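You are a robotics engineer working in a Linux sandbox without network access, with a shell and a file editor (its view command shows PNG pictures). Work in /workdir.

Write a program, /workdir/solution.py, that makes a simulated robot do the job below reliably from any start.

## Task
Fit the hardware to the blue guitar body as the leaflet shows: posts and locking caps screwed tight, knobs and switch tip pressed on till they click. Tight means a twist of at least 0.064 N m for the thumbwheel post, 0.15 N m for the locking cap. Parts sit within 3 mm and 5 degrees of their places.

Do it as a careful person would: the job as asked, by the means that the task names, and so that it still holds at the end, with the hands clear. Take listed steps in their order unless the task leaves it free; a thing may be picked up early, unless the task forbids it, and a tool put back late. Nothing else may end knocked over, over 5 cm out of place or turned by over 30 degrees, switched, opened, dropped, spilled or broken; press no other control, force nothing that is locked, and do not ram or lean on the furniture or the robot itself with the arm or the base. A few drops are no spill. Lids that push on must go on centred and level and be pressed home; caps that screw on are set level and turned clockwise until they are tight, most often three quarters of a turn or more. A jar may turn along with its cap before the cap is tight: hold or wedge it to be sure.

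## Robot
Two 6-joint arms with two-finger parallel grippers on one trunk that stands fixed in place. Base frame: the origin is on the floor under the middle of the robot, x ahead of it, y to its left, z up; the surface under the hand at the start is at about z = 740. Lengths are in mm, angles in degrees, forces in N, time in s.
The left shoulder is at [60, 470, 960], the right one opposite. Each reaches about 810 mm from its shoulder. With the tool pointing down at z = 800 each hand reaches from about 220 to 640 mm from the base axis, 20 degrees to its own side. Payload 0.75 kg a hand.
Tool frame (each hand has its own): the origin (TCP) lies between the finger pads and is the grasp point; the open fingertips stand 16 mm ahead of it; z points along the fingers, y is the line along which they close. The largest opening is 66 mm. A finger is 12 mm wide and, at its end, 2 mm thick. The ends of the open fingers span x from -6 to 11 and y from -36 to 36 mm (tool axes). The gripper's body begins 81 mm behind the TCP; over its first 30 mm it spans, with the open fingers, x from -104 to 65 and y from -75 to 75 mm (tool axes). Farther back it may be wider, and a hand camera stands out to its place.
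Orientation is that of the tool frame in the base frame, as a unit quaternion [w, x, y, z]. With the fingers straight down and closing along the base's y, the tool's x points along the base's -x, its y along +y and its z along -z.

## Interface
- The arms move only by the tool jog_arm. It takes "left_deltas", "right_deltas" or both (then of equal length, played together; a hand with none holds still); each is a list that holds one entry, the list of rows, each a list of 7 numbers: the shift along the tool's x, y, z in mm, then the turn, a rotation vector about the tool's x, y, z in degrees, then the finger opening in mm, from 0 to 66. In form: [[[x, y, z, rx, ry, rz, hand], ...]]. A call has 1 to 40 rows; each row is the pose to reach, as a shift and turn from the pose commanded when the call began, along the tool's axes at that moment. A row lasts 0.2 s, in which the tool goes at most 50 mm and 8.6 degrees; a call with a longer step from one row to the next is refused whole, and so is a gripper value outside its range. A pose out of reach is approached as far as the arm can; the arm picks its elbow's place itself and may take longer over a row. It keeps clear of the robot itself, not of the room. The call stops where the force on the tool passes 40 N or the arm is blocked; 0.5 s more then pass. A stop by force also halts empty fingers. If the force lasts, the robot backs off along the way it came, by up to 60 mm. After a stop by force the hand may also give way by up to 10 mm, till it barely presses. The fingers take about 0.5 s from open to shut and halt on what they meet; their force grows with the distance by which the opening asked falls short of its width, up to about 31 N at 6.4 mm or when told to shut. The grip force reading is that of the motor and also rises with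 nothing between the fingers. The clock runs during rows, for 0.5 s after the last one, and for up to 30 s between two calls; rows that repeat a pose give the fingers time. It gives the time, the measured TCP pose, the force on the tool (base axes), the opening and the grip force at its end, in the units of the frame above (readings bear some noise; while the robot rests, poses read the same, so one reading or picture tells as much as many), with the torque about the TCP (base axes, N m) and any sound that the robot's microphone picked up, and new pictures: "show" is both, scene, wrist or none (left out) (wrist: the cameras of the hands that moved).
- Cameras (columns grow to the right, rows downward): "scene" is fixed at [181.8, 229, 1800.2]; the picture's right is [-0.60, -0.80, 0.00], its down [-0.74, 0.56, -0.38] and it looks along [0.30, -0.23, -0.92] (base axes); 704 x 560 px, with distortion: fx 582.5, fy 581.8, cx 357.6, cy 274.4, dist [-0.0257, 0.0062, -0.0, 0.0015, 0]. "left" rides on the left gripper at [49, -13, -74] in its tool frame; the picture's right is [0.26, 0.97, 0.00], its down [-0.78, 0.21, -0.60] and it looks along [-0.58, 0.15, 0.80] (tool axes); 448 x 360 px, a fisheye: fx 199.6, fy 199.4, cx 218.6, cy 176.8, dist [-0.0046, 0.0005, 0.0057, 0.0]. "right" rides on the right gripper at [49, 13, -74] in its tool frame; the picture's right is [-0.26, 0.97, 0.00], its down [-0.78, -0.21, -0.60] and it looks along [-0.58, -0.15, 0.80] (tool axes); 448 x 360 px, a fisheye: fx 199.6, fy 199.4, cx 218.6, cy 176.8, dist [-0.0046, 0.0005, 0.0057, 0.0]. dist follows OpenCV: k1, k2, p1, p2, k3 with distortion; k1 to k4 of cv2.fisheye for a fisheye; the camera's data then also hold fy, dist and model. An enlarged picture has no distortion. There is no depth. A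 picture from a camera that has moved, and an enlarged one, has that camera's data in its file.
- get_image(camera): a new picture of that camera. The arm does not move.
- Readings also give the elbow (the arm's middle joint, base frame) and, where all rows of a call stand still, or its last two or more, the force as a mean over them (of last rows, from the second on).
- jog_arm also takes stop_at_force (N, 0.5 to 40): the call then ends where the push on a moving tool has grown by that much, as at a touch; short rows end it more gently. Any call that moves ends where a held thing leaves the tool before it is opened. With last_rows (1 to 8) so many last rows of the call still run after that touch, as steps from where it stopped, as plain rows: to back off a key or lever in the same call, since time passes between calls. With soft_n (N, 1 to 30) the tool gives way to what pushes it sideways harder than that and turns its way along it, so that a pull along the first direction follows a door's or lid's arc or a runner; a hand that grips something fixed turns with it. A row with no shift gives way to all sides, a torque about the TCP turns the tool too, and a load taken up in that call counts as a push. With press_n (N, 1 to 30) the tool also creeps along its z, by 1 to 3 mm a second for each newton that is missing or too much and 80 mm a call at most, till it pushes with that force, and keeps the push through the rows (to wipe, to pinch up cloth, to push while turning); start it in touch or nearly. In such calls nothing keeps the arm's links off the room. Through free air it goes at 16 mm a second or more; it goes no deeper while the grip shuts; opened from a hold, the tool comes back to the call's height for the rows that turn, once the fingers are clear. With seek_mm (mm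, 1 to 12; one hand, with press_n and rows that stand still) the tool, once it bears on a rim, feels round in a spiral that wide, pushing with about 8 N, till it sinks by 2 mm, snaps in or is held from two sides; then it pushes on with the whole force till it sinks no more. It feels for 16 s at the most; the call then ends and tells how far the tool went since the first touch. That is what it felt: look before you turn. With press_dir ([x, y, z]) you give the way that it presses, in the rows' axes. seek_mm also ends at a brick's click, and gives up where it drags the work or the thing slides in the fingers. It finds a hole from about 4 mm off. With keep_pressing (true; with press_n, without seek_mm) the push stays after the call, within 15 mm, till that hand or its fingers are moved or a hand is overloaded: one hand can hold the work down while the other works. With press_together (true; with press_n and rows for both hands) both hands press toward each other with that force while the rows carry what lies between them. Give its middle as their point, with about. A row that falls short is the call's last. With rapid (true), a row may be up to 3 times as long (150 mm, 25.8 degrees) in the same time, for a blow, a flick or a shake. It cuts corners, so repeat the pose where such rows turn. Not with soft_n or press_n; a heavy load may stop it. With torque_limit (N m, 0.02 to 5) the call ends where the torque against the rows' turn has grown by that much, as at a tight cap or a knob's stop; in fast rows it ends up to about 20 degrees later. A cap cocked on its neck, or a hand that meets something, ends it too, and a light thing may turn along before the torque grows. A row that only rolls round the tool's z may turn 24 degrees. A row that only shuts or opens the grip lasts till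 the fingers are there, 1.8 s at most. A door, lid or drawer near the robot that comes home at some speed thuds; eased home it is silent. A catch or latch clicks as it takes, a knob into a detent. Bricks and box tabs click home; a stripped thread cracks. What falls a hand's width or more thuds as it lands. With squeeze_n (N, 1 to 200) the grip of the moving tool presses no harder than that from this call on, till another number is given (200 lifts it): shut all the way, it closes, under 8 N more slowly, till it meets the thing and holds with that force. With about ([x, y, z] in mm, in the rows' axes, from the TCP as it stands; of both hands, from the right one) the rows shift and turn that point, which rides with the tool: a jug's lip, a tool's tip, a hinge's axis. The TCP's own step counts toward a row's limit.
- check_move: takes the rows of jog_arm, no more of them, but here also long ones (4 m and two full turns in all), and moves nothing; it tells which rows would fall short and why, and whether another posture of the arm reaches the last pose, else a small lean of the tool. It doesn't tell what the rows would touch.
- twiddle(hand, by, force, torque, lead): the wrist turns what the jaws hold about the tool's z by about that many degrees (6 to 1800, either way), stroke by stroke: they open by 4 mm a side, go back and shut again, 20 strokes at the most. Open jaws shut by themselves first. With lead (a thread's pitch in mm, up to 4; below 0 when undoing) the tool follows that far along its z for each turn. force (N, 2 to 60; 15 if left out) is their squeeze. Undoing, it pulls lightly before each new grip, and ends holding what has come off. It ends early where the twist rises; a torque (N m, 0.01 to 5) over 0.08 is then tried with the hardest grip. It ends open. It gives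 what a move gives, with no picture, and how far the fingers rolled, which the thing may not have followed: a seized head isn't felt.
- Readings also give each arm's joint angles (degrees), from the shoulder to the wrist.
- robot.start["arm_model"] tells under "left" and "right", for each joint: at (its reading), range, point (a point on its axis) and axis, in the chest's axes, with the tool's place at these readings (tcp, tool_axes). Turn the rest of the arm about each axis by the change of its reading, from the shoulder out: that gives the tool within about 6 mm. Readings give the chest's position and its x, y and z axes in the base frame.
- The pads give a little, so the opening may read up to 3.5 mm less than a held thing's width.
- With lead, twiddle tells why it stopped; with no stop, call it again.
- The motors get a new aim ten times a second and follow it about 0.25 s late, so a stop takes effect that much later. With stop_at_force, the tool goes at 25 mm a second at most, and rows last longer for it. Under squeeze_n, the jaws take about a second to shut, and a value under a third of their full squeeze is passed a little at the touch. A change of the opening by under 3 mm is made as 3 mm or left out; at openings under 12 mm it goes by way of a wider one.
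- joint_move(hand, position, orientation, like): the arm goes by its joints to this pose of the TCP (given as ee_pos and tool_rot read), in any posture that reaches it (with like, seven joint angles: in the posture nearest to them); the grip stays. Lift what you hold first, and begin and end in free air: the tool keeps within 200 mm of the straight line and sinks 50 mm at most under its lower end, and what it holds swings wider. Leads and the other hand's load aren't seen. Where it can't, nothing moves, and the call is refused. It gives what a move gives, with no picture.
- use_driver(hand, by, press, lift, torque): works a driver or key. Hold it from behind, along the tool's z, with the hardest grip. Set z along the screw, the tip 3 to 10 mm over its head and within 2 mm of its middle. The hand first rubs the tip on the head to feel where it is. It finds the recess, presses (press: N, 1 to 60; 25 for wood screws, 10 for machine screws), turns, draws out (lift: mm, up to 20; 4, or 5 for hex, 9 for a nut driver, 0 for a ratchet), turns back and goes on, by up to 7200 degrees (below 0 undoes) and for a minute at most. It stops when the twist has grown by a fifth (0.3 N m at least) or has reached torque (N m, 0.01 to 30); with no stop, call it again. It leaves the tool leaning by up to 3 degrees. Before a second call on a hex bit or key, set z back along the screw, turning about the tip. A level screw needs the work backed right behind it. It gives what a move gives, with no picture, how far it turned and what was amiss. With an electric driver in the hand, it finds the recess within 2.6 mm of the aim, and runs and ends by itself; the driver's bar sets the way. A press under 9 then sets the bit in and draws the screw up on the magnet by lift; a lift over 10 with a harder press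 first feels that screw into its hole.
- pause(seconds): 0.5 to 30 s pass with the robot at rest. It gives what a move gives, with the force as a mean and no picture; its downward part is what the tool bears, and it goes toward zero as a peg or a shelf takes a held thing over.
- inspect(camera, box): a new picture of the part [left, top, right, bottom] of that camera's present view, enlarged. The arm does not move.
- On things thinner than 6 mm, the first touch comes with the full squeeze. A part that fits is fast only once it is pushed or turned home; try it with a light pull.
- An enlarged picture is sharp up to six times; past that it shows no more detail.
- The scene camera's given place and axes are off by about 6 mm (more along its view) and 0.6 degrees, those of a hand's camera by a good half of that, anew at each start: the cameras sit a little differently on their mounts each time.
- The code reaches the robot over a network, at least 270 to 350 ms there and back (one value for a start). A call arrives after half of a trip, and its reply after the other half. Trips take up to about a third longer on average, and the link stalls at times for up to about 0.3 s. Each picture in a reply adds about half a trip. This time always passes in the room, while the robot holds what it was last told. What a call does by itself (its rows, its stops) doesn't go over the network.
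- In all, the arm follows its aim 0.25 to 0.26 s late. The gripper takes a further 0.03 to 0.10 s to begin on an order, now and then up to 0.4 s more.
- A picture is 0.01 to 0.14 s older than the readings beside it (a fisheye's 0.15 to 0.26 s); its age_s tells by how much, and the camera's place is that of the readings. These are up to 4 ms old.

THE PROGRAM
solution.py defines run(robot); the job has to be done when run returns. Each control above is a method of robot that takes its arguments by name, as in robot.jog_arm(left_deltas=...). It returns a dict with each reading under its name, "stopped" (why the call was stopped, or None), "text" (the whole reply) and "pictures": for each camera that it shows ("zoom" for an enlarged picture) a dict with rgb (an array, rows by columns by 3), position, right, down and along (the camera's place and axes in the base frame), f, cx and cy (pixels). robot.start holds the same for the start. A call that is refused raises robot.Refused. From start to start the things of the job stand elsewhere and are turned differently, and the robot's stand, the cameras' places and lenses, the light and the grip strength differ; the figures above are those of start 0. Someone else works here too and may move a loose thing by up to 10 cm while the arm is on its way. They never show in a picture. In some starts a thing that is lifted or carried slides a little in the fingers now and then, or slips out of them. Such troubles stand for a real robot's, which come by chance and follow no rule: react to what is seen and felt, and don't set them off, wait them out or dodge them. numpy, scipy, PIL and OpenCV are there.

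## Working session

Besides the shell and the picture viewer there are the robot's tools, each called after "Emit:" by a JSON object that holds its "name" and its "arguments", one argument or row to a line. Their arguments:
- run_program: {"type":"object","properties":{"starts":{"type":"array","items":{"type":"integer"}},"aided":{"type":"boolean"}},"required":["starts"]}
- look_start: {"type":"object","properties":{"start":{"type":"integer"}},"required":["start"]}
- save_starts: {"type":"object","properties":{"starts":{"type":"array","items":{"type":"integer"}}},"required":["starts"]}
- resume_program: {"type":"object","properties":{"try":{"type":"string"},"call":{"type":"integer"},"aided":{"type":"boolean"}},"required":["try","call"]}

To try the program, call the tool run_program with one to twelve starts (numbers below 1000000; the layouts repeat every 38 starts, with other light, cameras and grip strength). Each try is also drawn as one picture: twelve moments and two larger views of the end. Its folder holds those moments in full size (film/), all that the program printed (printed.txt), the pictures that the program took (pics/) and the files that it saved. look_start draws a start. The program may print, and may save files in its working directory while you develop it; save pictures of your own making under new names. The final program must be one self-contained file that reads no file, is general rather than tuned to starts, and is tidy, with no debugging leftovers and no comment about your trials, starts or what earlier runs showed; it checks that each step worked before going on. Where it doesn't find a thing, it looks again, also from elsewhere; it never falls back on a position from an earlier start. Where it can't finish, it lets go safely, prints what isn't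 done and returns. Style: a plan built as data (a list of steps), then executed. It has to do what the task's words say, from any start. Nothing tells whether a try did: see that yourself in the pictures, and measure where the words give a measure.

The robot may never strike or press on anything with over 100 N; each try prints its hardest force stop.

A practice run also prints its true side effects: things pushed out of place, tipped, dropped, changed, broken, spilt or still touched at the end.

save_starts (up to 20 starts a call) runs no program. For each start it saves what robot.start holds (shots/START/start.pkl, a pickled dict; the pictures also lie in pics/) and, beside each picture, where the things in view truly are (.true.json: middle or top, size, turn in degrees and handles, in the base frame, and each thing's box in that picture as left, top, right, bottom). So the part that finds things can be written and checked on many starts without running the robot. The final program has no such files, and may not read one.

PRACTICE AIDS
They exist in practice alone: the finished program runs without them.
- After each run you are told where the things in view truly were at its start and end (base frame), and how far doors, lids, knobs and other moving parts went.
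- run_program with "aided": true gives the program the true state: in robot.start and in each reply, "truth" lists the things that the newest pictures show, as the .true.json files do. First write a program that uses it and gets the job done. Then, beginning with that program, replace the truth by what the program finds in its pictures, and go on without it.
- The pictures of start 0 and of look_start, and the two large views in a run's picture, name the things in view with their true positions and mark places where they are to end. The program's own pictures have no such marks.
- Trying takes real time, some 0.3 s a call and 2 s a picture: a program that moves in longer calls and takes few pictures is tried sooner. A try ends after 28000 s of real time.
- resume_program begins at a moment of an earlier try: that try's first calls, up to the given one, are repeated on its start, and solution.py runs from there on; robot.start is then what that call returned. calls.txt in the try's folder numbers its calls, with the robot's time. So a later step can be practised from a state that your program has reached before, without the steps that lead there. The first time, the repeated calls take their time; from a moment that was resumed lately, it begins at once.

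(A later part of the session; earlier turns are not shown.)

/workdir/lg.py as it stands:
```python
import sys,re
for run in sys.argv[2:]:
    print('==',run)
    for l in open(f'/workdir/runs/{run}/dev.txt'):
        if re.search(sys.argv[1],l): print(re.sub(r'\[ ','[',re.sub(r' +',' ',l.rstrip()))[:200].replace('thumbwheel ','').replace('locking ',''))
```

```bash
cd /workdir && cat s/d_view.py s/e_bench.py s/e_find.py
```

```text
# -------------------------------------------------------------------- vision

Fit = namedtuple('Fit', 'pose score information seen')
Edges = namedtuple('Edges', 'points pixels normals slopes weights outward')


def shrunk(picture, factor):
    """An enlarged picture at a coarser scale."""
    size = 4 * round(len(picture['rgb']) * min(factor, 1) / 4)
    factor = size / len(picture['rgb'])
    return {**picture, 'rgb': cv2.resize(picture['rgb'], (size, size), interpolation=cv2.INTER_AREA), 'f': picture['f'] * factor,
            'cx': (picture['cx'] + 0.5) * factor - 0.5, 'cy': (picture['cy'] + 0.5) * factor - 0.5}


class View:
    """A picture, the pose of its camera, and the shapes that stand in the way."""

    def __init__(self, picture, camera, screens=(), tint=0.0):
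        self.rgb, self.camera, self.screens, self.tint = picture['rgb'], camera, list(screens), tint
        self.focal = np.array([picture['f'], picture.get('fy', picture['f'])])
        self.centre = np.array([picture['cx'], picture['cy']])
        self.fisheye = picture.get('model') == 'fisheye'
        self.bend = np.r_[picture['dist'][::-1], 1] if self.fisheye else None
        self.size = np.array(self.rgb.shape[1::-1])
        self.use(self.rgb)

    def use(self, image):
        """Take the edges from this image."""
        image = cv2.GaussianBlur(np.atleast_3d(image).astype(np.float32), (0, 0), 0.8)
        self.slope = [cv2.Sobel(image, cv2.CV_32F, *axis, scale=1 / 8) for axis in ((1, 0), (0, 1))]
        self.grain = 1.5 + 3 * np.median(norm(np.dstack(self.slope), axis=2))

    @property
    def eye(self):
        return self.camera[:3, 3]

    def project(self, points):
        local = apply(inverse(self.camera), points)
        side, ahead = local[..., :2], local[..., 2:]
        if self.fisheye:
            angle = np.arctan2(norm(side, axis=-1, keepdims=True), ahead)
            return unit(side) * angle * np.polyval(self.bend, angle ** 2) * self.focal + self.centre
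        return side / np.maximum(ahead, 1e-3) * self.focal + self.centre

    def rays(self, pixels):
        side = (np.asarray(pixels, float) - self.centre) / self.focal
        ahead = np.ones_like(side[..., :1])
        if self.fisheye:
            angle = spread = norm(side, axis=-1, keepdims=True)
            for _ in range(4):
                angle = spread / np.polyval(self.bend, angle ** 2)
            side, ahead = unit(side) * np.sin(angle), np.cos(angle)
        return unit(np.concatenate([side, ahead], axis=-1)) @ self.camera[:3, :3].T

    def on_level(self, pixels, z):
        rays = self.rays(pixels)
        return self.eye + rays * (z - self.eye[2]) / np.minimum(rays[..., 2:], -1e-3)

    def sample(self, image, points):
        """The values of an image of this view at the points."""
        columns, rows = np.clip(self.project(points) + 0.5, 0, self.size - 1).astype(int).T
        return image[rows, columns]

    def shows(self, points, border=3):
        """Which of the points lie in the picture with nothing in front of them."""
        pixels = self.project(points)
        shown = ((pixels > border) & (pixels < self.size - 1 - border)).all(axis=1)
        if self.fisheye:
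            shown &= norm(pixels - self.centre, axis=1) < 1.05 * self.focal[0]
        for shape, place, margin in self.screens:
            back = inverse(place)
            shown[shown] = ~shape.hides(apply(back, points[shown]), apply(back, self.eye), margin)
        return shown

    def edges_of(self, shape, place):
        """Where the shape's edges would lie in the picture, and how they move with it."""
        seen, silhouette = shape.visible_edges(apply(inverse(place), self.eye))
        points = apply(place, shape.points[seen])
        shown = self.shows(points)
        seen, points = seen[shown], points[shown]
        pixels, *shifted = self.project(points + 0.01 * np.eye(4, 3, -1)[:, None])
        rates = np.stack(shifted - pixels, axis=-1) / 0.01
        steps = np.einsum('nij,nj->ni', rates, shape.steps[seen] @ place[:3, :3].T)
        normals = unit(steps[:, ::-1] * [1, -1])
        slopes = np.einsum('ni,nij->nj', normals, rates)
        outward = np.sign((slopes * ((shape.left + shape.right)[seen] @ place[:3, :3].T)).sum(axis=1))
        return Edges(points, pixels, normals, slopes, np.minimum(norm(steps, axis=1) / 4, 1),
                     outward * silhouette[shown])

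    def edges_near(self, edges, reach):
        """The offsets and strengths of the picture's edges across each expected one."""
        offsets = np.arange(-np.ceil(reach) - 1, np.ceil(reach) + 2)
        where = (edges.pixels[:, None] + offsets[:, None] * edges.normals[:, None]).astype(np.float32)
        dx, dy = (np.atleast_3d(cv2.remap(slope, where, None, cv2.INTER_LINEAR)) for slope in self.slope)
        nx, ny = edges.normals.T[:, :, None, None]
        across, along = norm(dx * nx + dy * ny, axis=2), norm(dx * ny - dy * nx, axis=2)
        before, here, after = across[:, :-2], across[:, 1:-1], across[:, 2:]
        peak = (here > before) & (here >= after)
        clean = (np.maximum(here - along[:, 1:-1], 0) / self.grain) ** 2
        shift = 0.5 * (before - after) / np.minimum(before - 2 * here + after, -1e-6)
        return offsets[1:-1] + shift * peak, peak * clean / (1 + clean)


def fit(views, shape, start, spread, reach, expected=None):
    """The pose near the start at which the shape's edges match the pictures best.

    spread: the standard deviations (or covariance) of the pose about the expected one.
    reach: how many pixels off the edges may be at the start.
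    """
    expected = start if expected is None else expected
    prior = np.diag([*np.ones(6), 1 / 0.4, shape.radius / 0.3]) ** 2     # also unknown: the blur's width, the exact size
    prior[:6, :6] = np.linalg.inv(np.diag(np.square(spread)) if np.ndim(spread) == 1 else spread)
    place, looks = start, np.zeros(2)
    while True:
        reach = max(reach, 3)
        sampled = [(view, view.edges_of(shape, place)) for view in views]
        sampled = [(edges, *view.edges_near(edges, reach)) for view, edges in sampled if len(edges.points)]
        if not sampled:
            return Fit(place, 0.0, np.zeros((6, 6)), 0.0)
        edges = Edges(*map(np.concatenate, zip(*[sample[0] for sample in sampled])))
        offsets, strengths = (np.vstack([sample[k] for sample in sampled]) for k in (1, 2))
        rates = np.c_[edges.slopes, np.radians(np.cross(edges.points - place[:3, 3], edges.slopes)), edges.outward,
                      ((edges.points - apply(place, shape.points.mean(axis=0))) * edges.slopes).sum(axis=1)]
        pull = prior @ np.r_[change_to(expected, place), 0, 0]
        change = np.r_[np.zeros(6), looks]
        for width in np.geomspace(reach / 2.2, reach / 4.5, 5):
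            match = strengths * np.exp(-0.5 * ((offsets - (rates @ change)[:, None]) / width) ** 2)
            share = match / (match.sum(axis=1, keepdims=True) + 0.15) * edges.weights[:, None] / width ** 2
            information = rates.T @ (rates * share.sum(axis=1, keepdims=True))
            change = np.linalg.solve(information + prior, rates.T @ (share * offsets).sum(axis=1) + pull)
        place, looks = moved(place, change[:6]), change[6:]
        if reach == 3:
            break
        reach /= 1.7
    match = strengths * np.exp(-0.5 * (offsets - (rates @ change)[:, None]) ** 2)
    information = information[:6, :6] - information[:6, 6:] @ np.linalg.solve((information + prior)[6:, 6:], information[6:, :6])
    return Fit(place, np.average(match.max(axis=1), weights=edges.weights), information, edges.weights.sum())



# --------------------------------------------------------------------- bench

class Relief:
    """Heights over the bench, on a grid of millimetres."""

    CORNER, SIZE = np.array([-380, -620]), (860, 1240)

    def __init__(self, heights):
        self.heights = np.array(np.broadcast_to(heights, self.SIZE), np.float32)

    def add(self, points, top=None, convex=True):
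        """Raise the cells under a solid to its top."""
        cells = np.round(points[:, 1::-1] - self.CORNER[::-1]).astype(np.int32)
        low, high = np.maximum(cells.min(axis=0), 0), np.maximum(cells.max(axis=0) + 1, 0)
        patch = self.heights[low[1]:high[1], low[0]:high[0]]
        if patch.size:
            mask = np.zeros(patch.shape, np.uint8)
            cv2.fillPoly(mask, [(cv2.convexHull(cells) if convex else cells) - low], 1)
            np.maximum(patch, points[:, 2].max() if top is None else top, out=patch, where=mask > 0)

    def at(self, points):
        cells = (np.asarray(points)[..., :2] - self.CORNER + 0.5).astype(np.intp)
        return self.heights[cells[..., 0].clip(0, self.SIZE[0] - 1), cells[..., 1].clip(0, self.SIZE[1] - 1)]

    def widened(self, margin):
        return Relief(cv2.dilate(self.heights, cv2.getStructuringElement(cv2.MORPH_ELLIPSE, (2 * margin + 1,) * 2)))


GROUND = Relief(TABLE)
for solid in [MAT_BOARD, NECK_POCKET] + RACKS:
    GROUND.add(solid)
GROUND.add(OUTLINE, 0, convex=False)
BODY_AREA = Relief(np.where(GROUND.heights > -20, 0, TABLE)).widened(3)
BODY_FACE = Relief(np.where(GROUND.heights == 0, 0, 1))
for at in CAVITIES:
    BODY_FACE.add(oblong(35.5, 19.5, 1, at))
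BODY_FACE = BODY_FACE.widened(3)
SCATTER = 1.5 * np.array([X, -X, Y, -Y])
TABLE_TOP = oblong(275, 560, TABLE, (55, -10))
LEAFLET = np.array([(x, y, TABLE + z) for x, z in ((0, 0), (145, 260), (170, 0)) for y in (-212, 212)])
LEAFLET_SHAPE = Shape([LEAFLET], spacing=100)
FITTINGS = ([lathe((7, 0), (7, 2), at=at, sides=12) for at in BUSHINGS + STUDS + POTS]
            + [lathe((3, 0), (3, 22.6), at=at, sides=8) for at in STUDS]
            + [lathe((3, 0), (3, 15.4), at=at, sides=8) for at in POTS]
            + [lathe((16, 0), (16, 1), at=SWITCH), lathe((7, 0), (7, 4), at=SWITCH), lathe((2, 0), (2, 15), at=SWITCH)])


def colour_classes(rgb, tint):
    """How far each pixel belongs to each colour class. The mat and the table share one tint."""
    red, green, blue = cv2.split(cv2.GaussianBlur(rgb.astype(np.float32), (0, 0), 0.8) + 10)
    cool = np.log(blue / red) - tint - 0.1 * ramp(red, 160, 265)
    grey = ramp(cool, 0.08, 0.24) * ramp(np.log(blue / red), 0.45, 0.25)
    yellow = ramp(cool, -0.05, -0.2) * ramp(np.log(blue / green), -0.35, -0.6) * ramp(red, 55, 80)
    pale = ramp(np.log(green * green / red / blue), 0.25, 0.33) * ramp(green, 120, 150)
    glare = 0.7 * ramp(green, 225, 245) * ramp(blue, 185, 205)
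    gold = np.maximum.reduce([ramp(cool, -0.25, -0.45) * ramp(red, 55, 80), yellow, pale, glare])
    dark = np.maximum(grey * ramp(green, 160, 125), ramp(np.maximum(red, blue), 60, 45))
    classes = [gold, grey * ramp(green, 115, 150), dark, grey * ramp(green, 35, 80), np.maximum(gold, grey)]
    return np.dstack(classes).astype(np.float32)


def tint_of(views):
    """The ratio of blue to red in which a camera shows the mat."""
    points = np.mgrid[-160:160:8, -420:420:8, MAT:MAT + 1].reshape(3, -1).T
    points = points[GROUND.widened(30).at(points) == MAT]
    colours = np.vstack([view.sample(view.rgb, points[view.shows(points)]) for view in views]) + 10.0
    return np.median(np.log(colours[:, 2] / colours[:, 0]))


def best_match(scores, spots, weights, headings):
    """The pose at which a pattern of weighted spots collects most from scores(points) on the table."""
    step, half = 3, 250
    cells = np.mgrid[-half:half, -half:half].transpose(1, 2, 0) * step
    image = scores(cells).astype(np.float32)
    reach = int(norm(spots, axis=1).max() / step) + 1
    results = []
    for heading in headings:
        pattern = np.zeros((2 * reach + 1,) * 2, np.float32)
        np.add.at(pattern, tuple((np.round(spots @ turn(Z * heading)[:2, :2].T / step).astype(int) + reach).T), weights)
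        _, score, _, (column, row) = cv2.minMaxLoc(cv2.filter2D(image, -1, pattern, borderType=cv2.BORDER_CONSTANT))
        results.append((score / abs(weights).sum(), heading, *cells[row, column]))
    score, heading, x, y = max(results)
    return pose((x, y, 0), turn(Z * heading)), score


def find_body(view):
    """The rough pose of the blue body in a picture, and how well it matches."""
    def scores(cells):
        points = np.c_[cells.reshape(-1, 2), np.zeros(cells.size // 2)]
        colours = view.sample(view.rgb, points)
        return ((2 * blueness(colours) - 1) * (colours.max(axis=1) > 70) * view.shows(points)).reshape(cells.shape[:2])
    spots = np.mgrid[-150:150:3, -210:210:3].reshape(2, -1).T
    spots = spots[GROUND.at(spots) == 0]
    return best_match(scores, spots, np.ones(len(spots)), range(-12, 13, 4))


def blueness(rgb):
    rgb = rgb.astype(np.float32)
    return np.clip((rgb[..., 2] - rgb[..., 0] - 8) / (rgb[..., 2] + 20) * 5, 0, 1)


def find_leaflet(views):
    """The leaflet's pose: where the bare table ends behind the mat."""
    def scores(cells):
        points = np.c_[cells.reshape(-1, 2), np.full(cells.size // 2, TABLE)]
        behind = np.flatnonzero((points[:, 0] > 172) & (points[:, 0] < 420) & (abs(points[:, 1]) < 420))
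        bare, paper = np.zeros((2, len(points)))
        for view in views:
            shown = behind[view.shows(points[behind]) & (GROUND.at(view.on_level(view.project(points[behind]), 0)) < 0)]
            red, green, blue = view.sample(view.rgb, points[shown]).T + 10.0
            cool = np.log(blue / red) - view.tint
            bare[shown] += (abs(cool - 0.05) < 0.15) & (green > 100)
            paper[shown] += (cool > 0.25) & (green > 100)
        return np.where(bare > 0.3 * paper, -1, np.sign(paper)).reshape(cells.shape[:2])
    spots = np.mgrid[-18:60:3, -234:235:3].reshape(2, -1).T
    inside = (spots[:, 0] >= 0) & (abs(spots[:, 1]) <= 210)
    rim = (spots[:, 0] < 18) | (abs(spots[:, 1]) > 186)
    return best_match(scores, spots[rim], np.where(inside, 1.0, -1.0)[rim], np.arange(-21, 22, 1.5))


# ------------------------------------------------------------- finding parts

Found = namedtuple('Found', 'kind pose score level')      # level: whether it lies squarely on level ground
UNSEEN = 0.35       # what a hidden pixel counts for as any colour


def middle_of(part):
    return apply(part.pose, part.kind.middle)


def outline_in(view, points):
    """The outline of a convex solid in a picture, cut off behind the camera."""
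    points = points[(points - view.eye) @ view.camera[:3, 2] > 5]
    return cv2.convexHull(np.clip(view.project(points), -1e4, 1e4).astype(np.int32)) if len(points) else None


def classify(view, known=()):
    """Give a view its colour classes, and mark the pixels where a loose part could show."""
    view.classes = colour_classes(view.rgb, view.tint)
    pixels = np.mgrid[:view.size[1]:4, :view.size[0]:4][::-1].reshape(2, -1).T + 1.5
    points = view.on_level(pixels, TABLE)
    free = (abs(points[:, :2] - TABLE_TOP[:, :2].mean(axis=0)) < np.ptp(TABLE_TOP[:, :2], axis=0) / 2).all(axis=1)
    free[free] = view.shows(points[free], -5)
    on_body = np.array([BODY_AREA.at(view.on_level(pixels, z)) == 0 for z in np.linspace(MAT, 0, 6)])
    top = view.on_level(pixels, 0)
    free &= ~on_body.any(axis=0)
    free[on_body[-1]] = view.shows(top[on_body[-1]], -5) & (BODY_FACE.at(top[on_body[-1]]) == 0)
    view.free = cv2.resize(free.reshape(view.size[::-1] // 4).astype(np.uint8), tuple(view.size), interpolation=0)
    hide(view, known)


def hide(view, solids, margin=2):
    """Mark the pixels that known solids explain."""
    for points in solids:
        outline = outline_in(view, points)
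        if outline is not None:
            cv2.fillConvexPoly(view.free, outline, 0)
            cv2.polylines(view.free, [outline], True, 0, int(2 * margin * scale_at(view, points.mean(axis=0))) + 1)


def scale_at(view, point):
    """Pixels to the millimetre."""
    sight = point - view.eye
    return view.focal[0] / (norm(sight) if view.fisheye else max(sight @ view.camera[:3, 2], norm(sight) / 3))


class Window:
    """A square of a view's colour classes around a point, as seen face on."""

    def __init__(self, view, centre, half, cell):
        self.eye, self.centre, self.cell, self.half = view.eye, centre, cell, int(half / cell) + 1
        self.ahead = unit(centre - view.eye)
        right = unit(np.cross(self.ahead, view.camera[:3, 1]))
        self.axes = np.array([right, np.cross(self.ahead, right)])
        where = view.project(self.points(self.half)).astype(np.float32)
        blur = max(cell * scale_at(view, centre) / 2, 0.3)
        free = cv2.remap(view.free.astype(np.float32), where, None, cv2.INTER_LINEAR)
        self.classes = [cv2.remap(cv2.GaussianBlur(layer, (0, 0), blur), where, None, cv2.INTER_LINEAR) * free
                        + UNSEEN * (1 - free) for layer in cv2.split(view.classes)]

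    def points(self, half):
        return self.centre + np.mgrid[-half:half + 1, -half:half + 1][::-1].transpose(1, 2, 0) * self.cell @ self.axes

    def scores(self, kind, place, half):
        """For each shift of a part, how well its colours show on it and no part shows around it.

        Where chrome mirrors the bench it looks like the bench, so it does not count there.
        """
        rays = unit(self.points(half) - self.eye).reshape(-1, 3)
        pieces, normals = kind.screen.cast(apply(inverse(place), self.eye), rays @ place[:3, :3])
        normals = normals @ place[:3, :3].T
        mirrored = rays[:, 2] - 2 * (rays * normals).sum(axis=1) * normals[:, 2] < 0.1
        paint = np.take([*kind.colours, -1], pieces)
        paint = np.where(mirrored & (paint == CHROME), -2, paint).reshape(2 * half + 1, -1)
        paint[(paint == -1) & (cv2.dilate((paint != -1).astype(np.uint8), np.ones((5, 5))) > 0)] = PART
        areas = {colour: (paint == colour).sum() + 1 for colour in (*kind.colours, PART)}
        total = sum(np.sqrt(areas[colour]) for colour in set(kind.colours))
        return sum(cv2.matchTemplate(self.classes[colour], (paint == colour).astype(np.float32), cv2.TM_CCORR)
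                   / (-area if colour == PART else np.sqrt(area) * total) for colour, area in areas.items())

    def best(self, kind, place, half):
        """The best score of a part, and its pose for that, shifted on the level."""
        _, score, _, cells = cv2.minMaxLoc(self.scores(kind, place, half))
        shift = (np.array(cells) + half - self.half) * self.cell @ self.axes
        return score, pose(shift - self.ahead * shift[2] / self.ahead[2]) @ place


def colour_score(kind, place, view):
    """How well a view's colours bear out a part at this pose, from 0 to 1."""
    window = Window(view, apply(place, kind.middle), 1.2 * kind.radius, kind.radius / 24)
    return window.scores(kind, place, window.half)[0, 0]


def levels_under(kind, place):
    """The lowest and highest ground near a part, and the ground under its middle."""
    heights = GROUND.at(apply(place, kind.shape.points * [1.05, 1.05, 1]) + SCATTER[:, None])
    return heights.min(), heights.max(), GROUND.at(apply(place, kind.middle))


def guesses(kind, view, pixel, reach, rests, count):
    """The resting poses near a line of sight whose silhouettes match the colours best."""
    level = next((z for z in (0, MAT) if GROUND.at(view.on_level(pixel, z + kind.middle[2])) >= z), TABLE)
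    centre = view.on_level(pixel, level + kind.middle[2])
    cell = kind.radius / (24 if kind.radius > 30 else 14)
    half = int(kind.radius / cell) + 4
    window = Window(view, centre, (half + 1) * cell + reach, cell)
    results = []
    for rest in rests:
        best = [window.best(kind, kind.resting(rest, heading, centre, level), half)
                for heading in kind.headings(rest, 6 if kind.radius > 30 else 15)]
        results += [this for last, this, following in zip(best[-1:] + best, best, best[1:] + best[:1])
                    if this[0] >= max(last[0], following[0])]
    results.sort(key=lambda result: -result[0])
    return [place for score, place in results[:count] if score > max(0.2, results[0][0] - 0.25)]


def slid(place, view, rise):
    """A pose moved along the line of sight until it is higher by the rise."""
    sight = place[:3, 3] - view.eye
    return pose(sight * rise / sight[2]) @ place


def rise_to_rest(kind, place):
    """How far a part has to rise so that it just touches the ground."""
    points = apply(place, kind.shape.points)
    return (GROUND.at(points) - points[:, 2]).max()


def tipped(kind, place):
    """The poses in which a part may lie that has tipped over a step near it."""
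    middle, ring = apply(place, kind.middle), circle(kind.radius, 0)
    downhill = -unit(GROUND.at(middle + ring) @ ring)
    angles = [min(range(0, 50, 3), key=lambda angle: rise_to_rest(kind, moved_about(place, middle, np.r_[
        downhill * shift, np.cross(Z, downhill) * angle]))) for shift in (0, 4)]
    angles = {angles[0], angles[1] if abs(angles[1] - angles[0]) > 9 else angles[0]} - {0}
    return [moved_about(place, middle, np.r_[0, 0, 0, np.cross(Z, downhill) * angle]) for angle in angles]


def refine(kind, guess, views):
    """The part as it lies near a guessed resting pose: squarely on one level, or tipped at a step."""
    def result(found, level):
        colours = np.mean([colour_score(kind, found.pose, view) for view in views])
        return Found(kind, found.pose, (found.score + colours) / 2 - 0.02 * (not level), level)

    reach = np.clip(0.15 * kind.radius * scale_at(views[0], guess[:3, 3]), 3, 12)
    low, high, under = levels_under(kind, guess)
    results = []
    for level in {low, high, under}:
        start = slid(guess, views[0], level - apply(guess, kind.corners)[:, 2].min())
        if level in levels_under(kind, start):
            found = fit(views, kind.shape, start, [4, 4, 0.3, 0.3, 0.3, 10], reach)
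            results.append(result(found, len(set(levels_under(kind, found.pose))) == 1 or lies_flat(kind, found.pose)))
    for start in tipped(kind, guess) if high > low else []:
        for spread in ([4, 4, 2, 8, 8, 10], [2, 2, 1, 4, 4, 5]):
            rise = np.clip(rise_to_rest(kind, start), *np.array([low, high]) - apply(start, kind.corners)[:, 2].min())
            start = (found := fit(views, kind.shape, slid(start, views[0], rise), spread, reach)).pose
        results.append(result(found, False))
    return max(results, key=lambda found: found.score, default=Found(kind, guess, 0, False))


def lies_flat(kind, place):
    """Whether a part that overhangs a step is borne by the level under its middle."""
    level = apply(place, kind.corners)[:, 2].min()
    return (abs(GROUND.at(apply(place, kind.middle) + 2 * SCATTER) - level) < 1).all() and \
        levels_under(kind, place)[1] < level + 1


def search(kind, views, pixel, reach, rests=None):
    """The best match for a kind of part around a pixel of the first view."""
    results = []
    for guess in guesses(kind, views[0], pixel, reach, rests or kind.rests, 4):
        corners = apply(guess, kind.corners[::4])
        others = [view for view in views[1:] if view.shows(corners).mean() > 0.8]
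        others.sort(key=lambda view: -scale_at(view, guess[:3, 3]))
        results.append(refine(kind, guess, views[:1] + others[:2]))
    return max(results, key=lambda found: found.score, default=Found(kind, np.eye(4), 0, False))


def patches(view):
    """The unexplained coloured patches of a view: their middle pixels, sizes, main colours and wholeness."""
    strong = ((view.classes[..., PART] > 0.55) & (view.free > 0)).astype(np.uint8)
    count, labels, boxes, _ = cv2.connectedComponentsWithStats(cv2.morphologyEx(strong, cv2.MORPH_CLOSE, np.ones((5, 5))))
    cut = set(labels[cv2.erode(view.free, np.ones((5, 5)), borderValue=0) == 0])
    for label in range(1, count):
        left, top, width, height, area = boxes[label]
        pixel = np.array([left + width / 2, top + height / 2])
        scale = scale_at(view, view.on_level(pixel, MAT))
        if area > max(14 * scale ** 2, 10):
            yield pixel, max(width, height) / scale, view.classes[labels == label].mean(axis=0), label not in cut


def find_parts(views, large):
    """The large or the small parts that explain the first view's patches. They are then marked as explained."""
    view, parts = views[0], []
    for pixel, size, colours, whole in sorted(patches(view), key=lambda patch: -patch[1]):
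        for _ in range(3):
            kinds = [kind for kind in KINDS if (kind.radius > 30) == large and size > 0.7 * kind.radius
                     and colours[list(kind.colours)].max() > 0.4 * colours[PART]]
            matches = [search(kind, views, pixel, max(size - kind.radius, kind.radius) / 2) for kind in kinds]
            best = max(matches, key=lambda found: found.score, default=None)
            if best is None or best.score < 0.45:
                break
            points = apply(best.pose, best.kind.shape.points)
            if view.shows(points).mean() < (0.6 if large and best.score > 0.6 else 0.85) or \
                    view.sample(view.free, points).mean() < 0.5:
                break
            parts.append(best)
            for other in views:
                hide(other, [apply(best.pose, piece) for piece in best.kind.pieces])
            if size < 2.6 * best.kind.radius:
                break
    return parts
```

```bash
cd /workdir && python3 lg.py 'SCAN' 011_start{0,16,10,8,1,6,4,7,2,5,18,12} | cut -c1-220
```

```text
== 011_start0
[164 347] SCAN centre [0.24 0.36 -0. ] depth -4.485632501732081
[172 360] SCAN (0, 0.6) aimed [0.25 0.65 -0. ] first [0.31 -0.53 -3.83] then [0.53 -0.12 -4.23] turn [-0.27 1.94 0.05]
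[180 373] SCAN (0, -1.1) aimed [0.45 -1.47 0. ] first [0.65 -0.47 -0.49] then [0.23 -0.06 -4.19] turn [-0.31 0.16 -0.09]
[188 386] SCAN (0, 1.6) aimed [0.37 1.13 -0.01] first [-0.61 2.27 -0.54] then [-0.55 1.93 -0.56] turn [0.17 -0.93 0.04]
[196 398] SCAN (0, -2.2) aimed [-0.29 -1.55 0.01] first [0.39 -2.69 0.23] then [0.25 -2.58 0.13] turn [-0.09 -0.16 0.2 ]
[204 411] SCAN (0.6, 0) aimed [0.52 0.15 -0. ] first [1.28 -0.48 -2.29] then [1.15 -0.46 -4.69] turn [0.08 0.65 -0.13]
[212 424] SCAN (-1.1, 0) aimed [0.11 -1.07 0. ] first [0.73 -0.26 -0.66] then [1.26 -0.53 -4.9 ] turn [-0.01 -0.01 0.01]
[217 432] SCAN (1.6, 0) aimed [1.61 -0.14 -0.01] first [1.8 -0.8 -1. ] then [1.07 -0.07 -3.15] turn [-0.02 1.1 0.13]
== 011_start16
[170 376] SCAN centre [-0.01 0.16 -0.03] depth -4.354882097763191
[175 385] SCAN (0, 0.6) aimed [-0.09 0.53 -0. ] first [0.22 0.02 -1.46] then [0.19 -0.46 -3.4 ] turn [0.05 -1.09 -0.1 ]
[183 398] SCAN (0, -1.1) aimed [1.35 -0.51 -0.01] first [1.16 -0.91 0.14] then [1.14 -0.85 0.17] turn [-0.42 0.73 1.03]
[191 412] SCAN (0, 1.6) aimed [-0.39 2.02 -0. ] first [-0.13 1.72 0.53] then [-0.8 2.05 0.49] turn [0.39 -0.05 -0.79]
[199 425] SCAN (0, -2.2) aimed [-0.06 -2.4 0.01] first [0.4 -2.24 2.14] then [0.94 -2.68 0.65] turn [0.04 -0.12 -0.07]
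[207 438] SCAN (0.6, 0) aimed [0.02 -0.03 -0. ] first [0.06 -0.29 -2.08] then [-0.06 -0.47 -3.38] turn [-0. -0.31 0.08]
[214 450] SCAN (-1.1, 0) aimed [-0.94 -0.23 0.01] first [-0.67 -0.01 -0.28] then [-0.88 0. -3.65] turn [0.02 0.3 0.01]
[221 462] SCAN (1.6, 0) aimed [1.4 -0.15 -0.01] first [1.6 -0.41 0.52] then [0.81 -0.24 0.5 ] turn [0. -0.57 -0.03]
== 011_start10
[90 204] SCAN centre [0.45 0.36 0. ] depth -2.362272956010006
[98 218] SCAN (0, 1) aimed [-0.14 1.15 0. ] first [-0.3 -0.06 -1.8 ] then [0.07 0.05 -3.59] turn [0.07 -0.05 0.02]
[105 229] SCAN (0, -1.7) aimed [-0.07 -1.75 -0. ] first [0.14 -0.49 -1.54] then [-0.03 -0.26 -3.65] turn [-0.14 0.04 -0.18]
[113 242] SCAN (0, 2.4) aimed [-0.17 3.06 0. ] first [-0.07 3.43 -0.14] then [-0.31 4.11 -0.3 ] turn [-0.18 0.26 -0.3 ]
[120 253] SCAN (0, -3.1) aimed [-0.21 -3.07 -0. ] first [-0.49 -3.24 0.21] then [-0.23 -2.89 0.13] turn [0.13 -0.29 0.17]
[126 262] SCAN (1.5, 0) aimed [1.52 0.1 0. ] first [0.38 -0.15 -1.24] then [0.58 -0.36 -2.91] turn [-0.11 0.72 -0.07]
[134 275] SCAN (-2.2, 0) aimed [-2.19 0.57 -0. ] first [-2.49 0.87 -0.08] then [-2.58 1.06 -0.06] turn [0.04 -0.11 0.11]
[361 696] SCAN centre [0.03 -0.1 -0.04] depth -3.00491636571466
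[366 705] SCAN (0, 0.6) aimed [0.17 0.41 0. ] first [0.32 0.02 -0.32] then [0.86 -0.35 -3.57] turn [0.02 0.03 -0.02]
[374 718] SCAN (0, -1.1) aimed [0.27 -1.29 -0.01] first [0.58 -0.8 -0.94] then [0.95 -0.54 -3.11] turn [0.04 0.01 -0.05]
[382 731] SCAN (0, 1.6) aimed [-0.18 1.23 0. ] first [0.56 1.14 -4.2 ] then [-0.18 1.32 -2.92] turn [-0.03 -0.55 -0.01]
[388 741] SCAN (0, -2.2) aimed [-0.13 -1.9 -0. ] first [0.16 -1.73 -0.35] then [-0.15 -1.34 -0.51] turn [0. 0.44 0.04]
[396 754] SCAN (0.6, 0) aimed [1.26 0.22 -0.01] first [1.21 0.01 -0.55] then [0.85 -0.18 -0.91] turn [0.06 0.15 -0.11]
[404 766] SCAN (-1.1, 0) aimed [-1.06 -0.78 0. ] first [0.12 -1.01 -0.81] then [1.12 -0.52 -2.59] turn [0. -0.02 0. ]
[408 772] SCAN (1.6, 0) aimed [1.58 -0.15 -0.01] first [2.05 0.4 -0.64] then [0.95 0.11 -1.97] turn [-0.04 -0. 0.09]
== 011_start8
[232 496] SCAN centre [-1.39 0.26 0.01] depth -4.0064933264796565
[240 509] SCAN (0, 0.6) aimed [0.26 0.79 0. ] first [-0.77 1.19 -0.58] then [-0.8 1.56 -0.9 ] turn [0.03 0.14 -0.03]
[247 521] SCAN (0, -1.1) aimed [-0.16 -0.83 -0. ] first [-0.54 0.87 -2.79] then [-0.11 1.38 -3.2 ] turn [0.05 -0.04 -0.08]
[255 534] SCAN (0, 1.6) aimed [-0.04 1. 0. ] first [-0.6 1.42 -0.85] then [-0.02 1.08 -1.7 ] turn [-0.04 -0.02 0.1 ]
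[263 548] SCAN (0, -2.2) aimed [-0.42 -1.65 -0. ] first [-0.51 -2.53 1.5 ] then [-0.9 -2.52 1.36] turn [0.12 0.19 -0.15]
[271 561] SCAN (0.6, 0) aimed [0.01 -0.02 -0. ] first [0.2 -0.61 0.96] then [0.52 -0.45 0.55] turn [0.09 0.08 -0.04]
[279 574] SCAN (-1.1, 0) aimed [-0.63 -0.17 -0. ] first [0.48 -0.79 -1.4 ] then [0.41 -1.17 -1.35] turn [0.05 -0.29 -0.05]
[287 588] SCAN (1.6, 0) aimed [0.84 -0.04 0. ] first [1.68 -1.02 3.18] then [2.43 -1.04 3.08] turn [0.13 0.29 -0.11]
== 011_start1
== 011_start6
[81 196] SCAN centre [-0.13 -0.26 -0. ] depth -3.299149545065319
[89 210] SCAN (0, 1) aimed [-0.17 1.42 0. ] first [0.43 1.2 0.26] then [-0.39 0.77 0.05] turn [0.03 -0.65 0.01]
[94 218] SCAN (0, -1.7) aimed [0.02 -1.81 -0. ] first [-0.3 -1.09 -0.35] then [-0.3 -0.52 -1.55] turn [-0.29 0.31 -0.17]
[102 232] SCAN (0, 2.4) aimed [-0.47 2.29 0. ] first [-0.39 2.14 1.08] then [-0.59 2.13 1.11] turn [-0.13 -0.16 -0.12]
[108 242] SCAN (0, -3.1) aimed [-0.1 -3.44 -0. ] first [-0.08 -3.26 1.04] then [0.05 -2.67 1.05] turn [0.25 -0.51 0.21]
[116 255] SCAN (1.5, 0) aimed [1.49 0.55 -0. ] first [1.29 1.02 1.05] then [1.42 0.97 1.06] turn [-0.13 -0.03 -0.09]
[124 269] SCAN (-2.2, 0) aimed [-1.28 -0.72 0. ] first [-0.5 -0.81 -0.4 ] then [-0.45 -0.87 -1.4 ] turn [-0.48 0.43 -0.34]
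== 011_start4
[85 196] SCAN centre [0.37 0.25 0.03] depth -2.1680427050011453
[92 208] SCAN (0, 1) aimed [0.15 0.99 0. ] first [-0.16 -0.18 -2.18] then [-0.88 0.28 -3.26] turn [-0.24 1.1 0.15]
[100 221] SCAN (0, -1.7) aimed [-0.17 -0.6 -0. ] first [-0.1 -0.92 -0.62] then [1.1 -0.52 -0.93] turn [0.3 -0.36 -0.46]
[108 234] SCAN (0, 2.4) aimed [0.08 2.85 -0. ] first [-0.3 3.39 0.08] then [-1.47 3.94 -0.21] turn [-0.32 0.26 0.41]
[116 248] SCAN (0, -3.1) aimed [-0.18 -3.47 0. ] first [-0.84 -3.13 -0.21] then [-2.32 -2.73 -0.18] turn [-0.15 1.35 0.03]
[124 261] SCAN (1.5, 0) aimed [1.04 0.03 0. ] first [0.8 -0. -0.17] then [-1.61 0.61 -0.15] turn [0.36 0.61 -0.72]
[130 271] SCAN (-2.2, 0) aimed [-2.32 0.12 -0.01] first [-3.13 -0.56 -1.1 ] then [-0.66 -0.65 -1.65] turn [0.1 -2.42 -0.25]
== 011_start7
[137 282] SCAN centre [-0.08 -0.93 0. ] depth -2.834868253353676
[145 295] SCAN (0, 1) aimed [0.13 0.74 0. ] first [0.03 0. -1.56] then [0.12 0.24 -2.52] turn [-0.36 -0.06 -0.05]
[152 306] SCAN (0, -1.7) aimed [-0.2 -1.75 -0. ] first [0.24 0.15 -1.35] then [0.58 0.39 -2.84] turn [-0.4 -0.15 -0.01]
[160 319] SCAN (0, 2.4) aimed [-0.23 2.59 0. ] first [-0.53 2.98 1.62] then [0.05 3.31 1.64] turn [0.22 -0.15 -0.05]
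[168 332] SCAN (0, -3.1) aimed [-0.26 -3.43 -0.01] first [-0.8 -2.75 2.12] then [-0.67 -2.48 2.1 ] turn [-0.34 0.06 0.17]
[173 340] SCAN (1.5, 0) aimed [1.85 -0.17 0. ] first [0.95 0.27 -0.75] then [1.17 0.42 -1.72] turn [-0.3 0.33 0.12]
[178 347] SCAN (-2.2, 0) aimed [-2.37 -0.22 -0. ] first [-2.88 0.45 2.49] then [-2.51 0.73 2.64] turn [0.25 -0.14 -0.07]
== 011_start2
[152 324] SCAN centre [0.26 0.48 0.01] depth -2.2221405313644613
[160 338] SCAN (0, 1) aimed [-0.23 1. -0. ] first [0.07 -0.32 -2.45] then [0.21 -0.74 -3.83] turn [-0.18 -0.11 0. ]
[165 345] SCAN (0, -1.7) aimed [0.14 -1.45 -0. ] first [0.08 -0.56 -1.72] then [0.48 -0.44 -3.54] turn [-0.29 -0.19 -0.15]
[173 358] SCAN (0, 2.4) aimed [0.02 2.7 0. ] first [0.04 2.52 0.71] then [0.01 2.64 0.66] turn [-0.28 -0.17 0.03]
[181 370] SCAN (0, -3.1) aimed [-0.24 -2.76 -0. ] first [-1.53 -2.37 0.79] then [-1.35 -1.94 0.67] turn [-0.2 -0.11 0.05]
[187 380] SCAN (1.5, 0) aimed [1.7 0.34 0.01] first [0.72 -0.51 -1.49] then [0.37 -0.41 -2.59] turn [-0.39 0.85 0.01]
[193 389] SCAN (-2.2, 0) aimed [-2.25 0.1 -0.01] first [-2.72 0.32 0.67] then [-2.46 0.62 0.7 ] turn [-0.58 -0.82 -0.16]
== 011_start5
[336 759] SCAN centre [0.32 0.28 0. ] depth -2.6700097034276276
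[343 770] SCAN (0, 1) aimed [-0.02 1.24 0. ] first [0.17 0.87 -0.6 ] then [0.22 -0.13 -3.38] turn [0.02 -0.4 0.04]
[348 778] SCAN (0, -1.7) aimed [-0.13 -1.77 -0.01] first [0.09 -1.49 -0.33] then [0.41 -0.6 -1.21] turn [-0.05 0.01 0. ]
[353 786] SCAN (0, 2.4) aimed [0.06 2.64 0.01] first [0.12 2.54 -0.1 ] then [-0.55 2.64 -0.21] turn [-0.09 -0.08 0.1 ]
[358 793] SCAN (0, -3.1) aimed [0.02 -3.06 -0.01] first [-0.25 -3.17 -0.03] then [-0.43 -2.81 0.05] turn [-0.08 -0. -0.19]
[363 801] SCAN (1.5, 0) aimed [1.67 -0.01 0.01] first [1.07 -0.48 -1.03] then [0.22 -0.26 -2.36] turn [-0.01 0.12 -0.06]
[370 812] SCAN (-2.2, 0) aimed [-2.13 0.32 -0.01] first [-2.22 0.25 0.13] then [-2.72 0.54 0.12] turn [-0.02 -0.13 -0.03]
== 011_start18
[246 642] SCAN centre [-0.17 0.46 0.01] depth -2.775227487419153
[254 656] SCAN (0, 1) aimed [0.11 0.17 0. ] first [0.19 0.03 -1.62] then [0.15 -0.19 -3.69] turn [-0.22 0.3 0.01]
[262 668] SCAN (0, -1.7) aimed [0.4 -1.57 -0. ] first [0.36 -1.51 -0.35] then [0.33 -0.87 -1.4 ] turn [-0.24 0.05 -0. ]
[270 681] SCAN (0, 2.4) aimed [0.18 2.76 0.01] first [0.13 2.55 -0.01] then [-0.01 2.25 0. ] turn [0.1 -0.14 0.41]
[275 689] SCAN (0, -3.1) aimed [0.18 -3.21 -0.01] first [-0.03 -2.9 -0.34] then [0.01 -3.2 -0.31] turn [-0.31 0.09 -0.15]
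[281 698] SCAN (1.5, 0) aimed [1.3 -0.17 0. ] first [0.17 -0.33 -2.01] then [-0.11 0.02 -4. ] turn [-0.11 0.09 0.05]
[287 708] SCAN (-2.2, 0) aimed [-2.38 -0.14 -0. ] first [-2.23 -0.07 -0.55] then [-2.6 0.07 -0.55] turn [-0.25 -0.23 0.08]
== 011_start12
```

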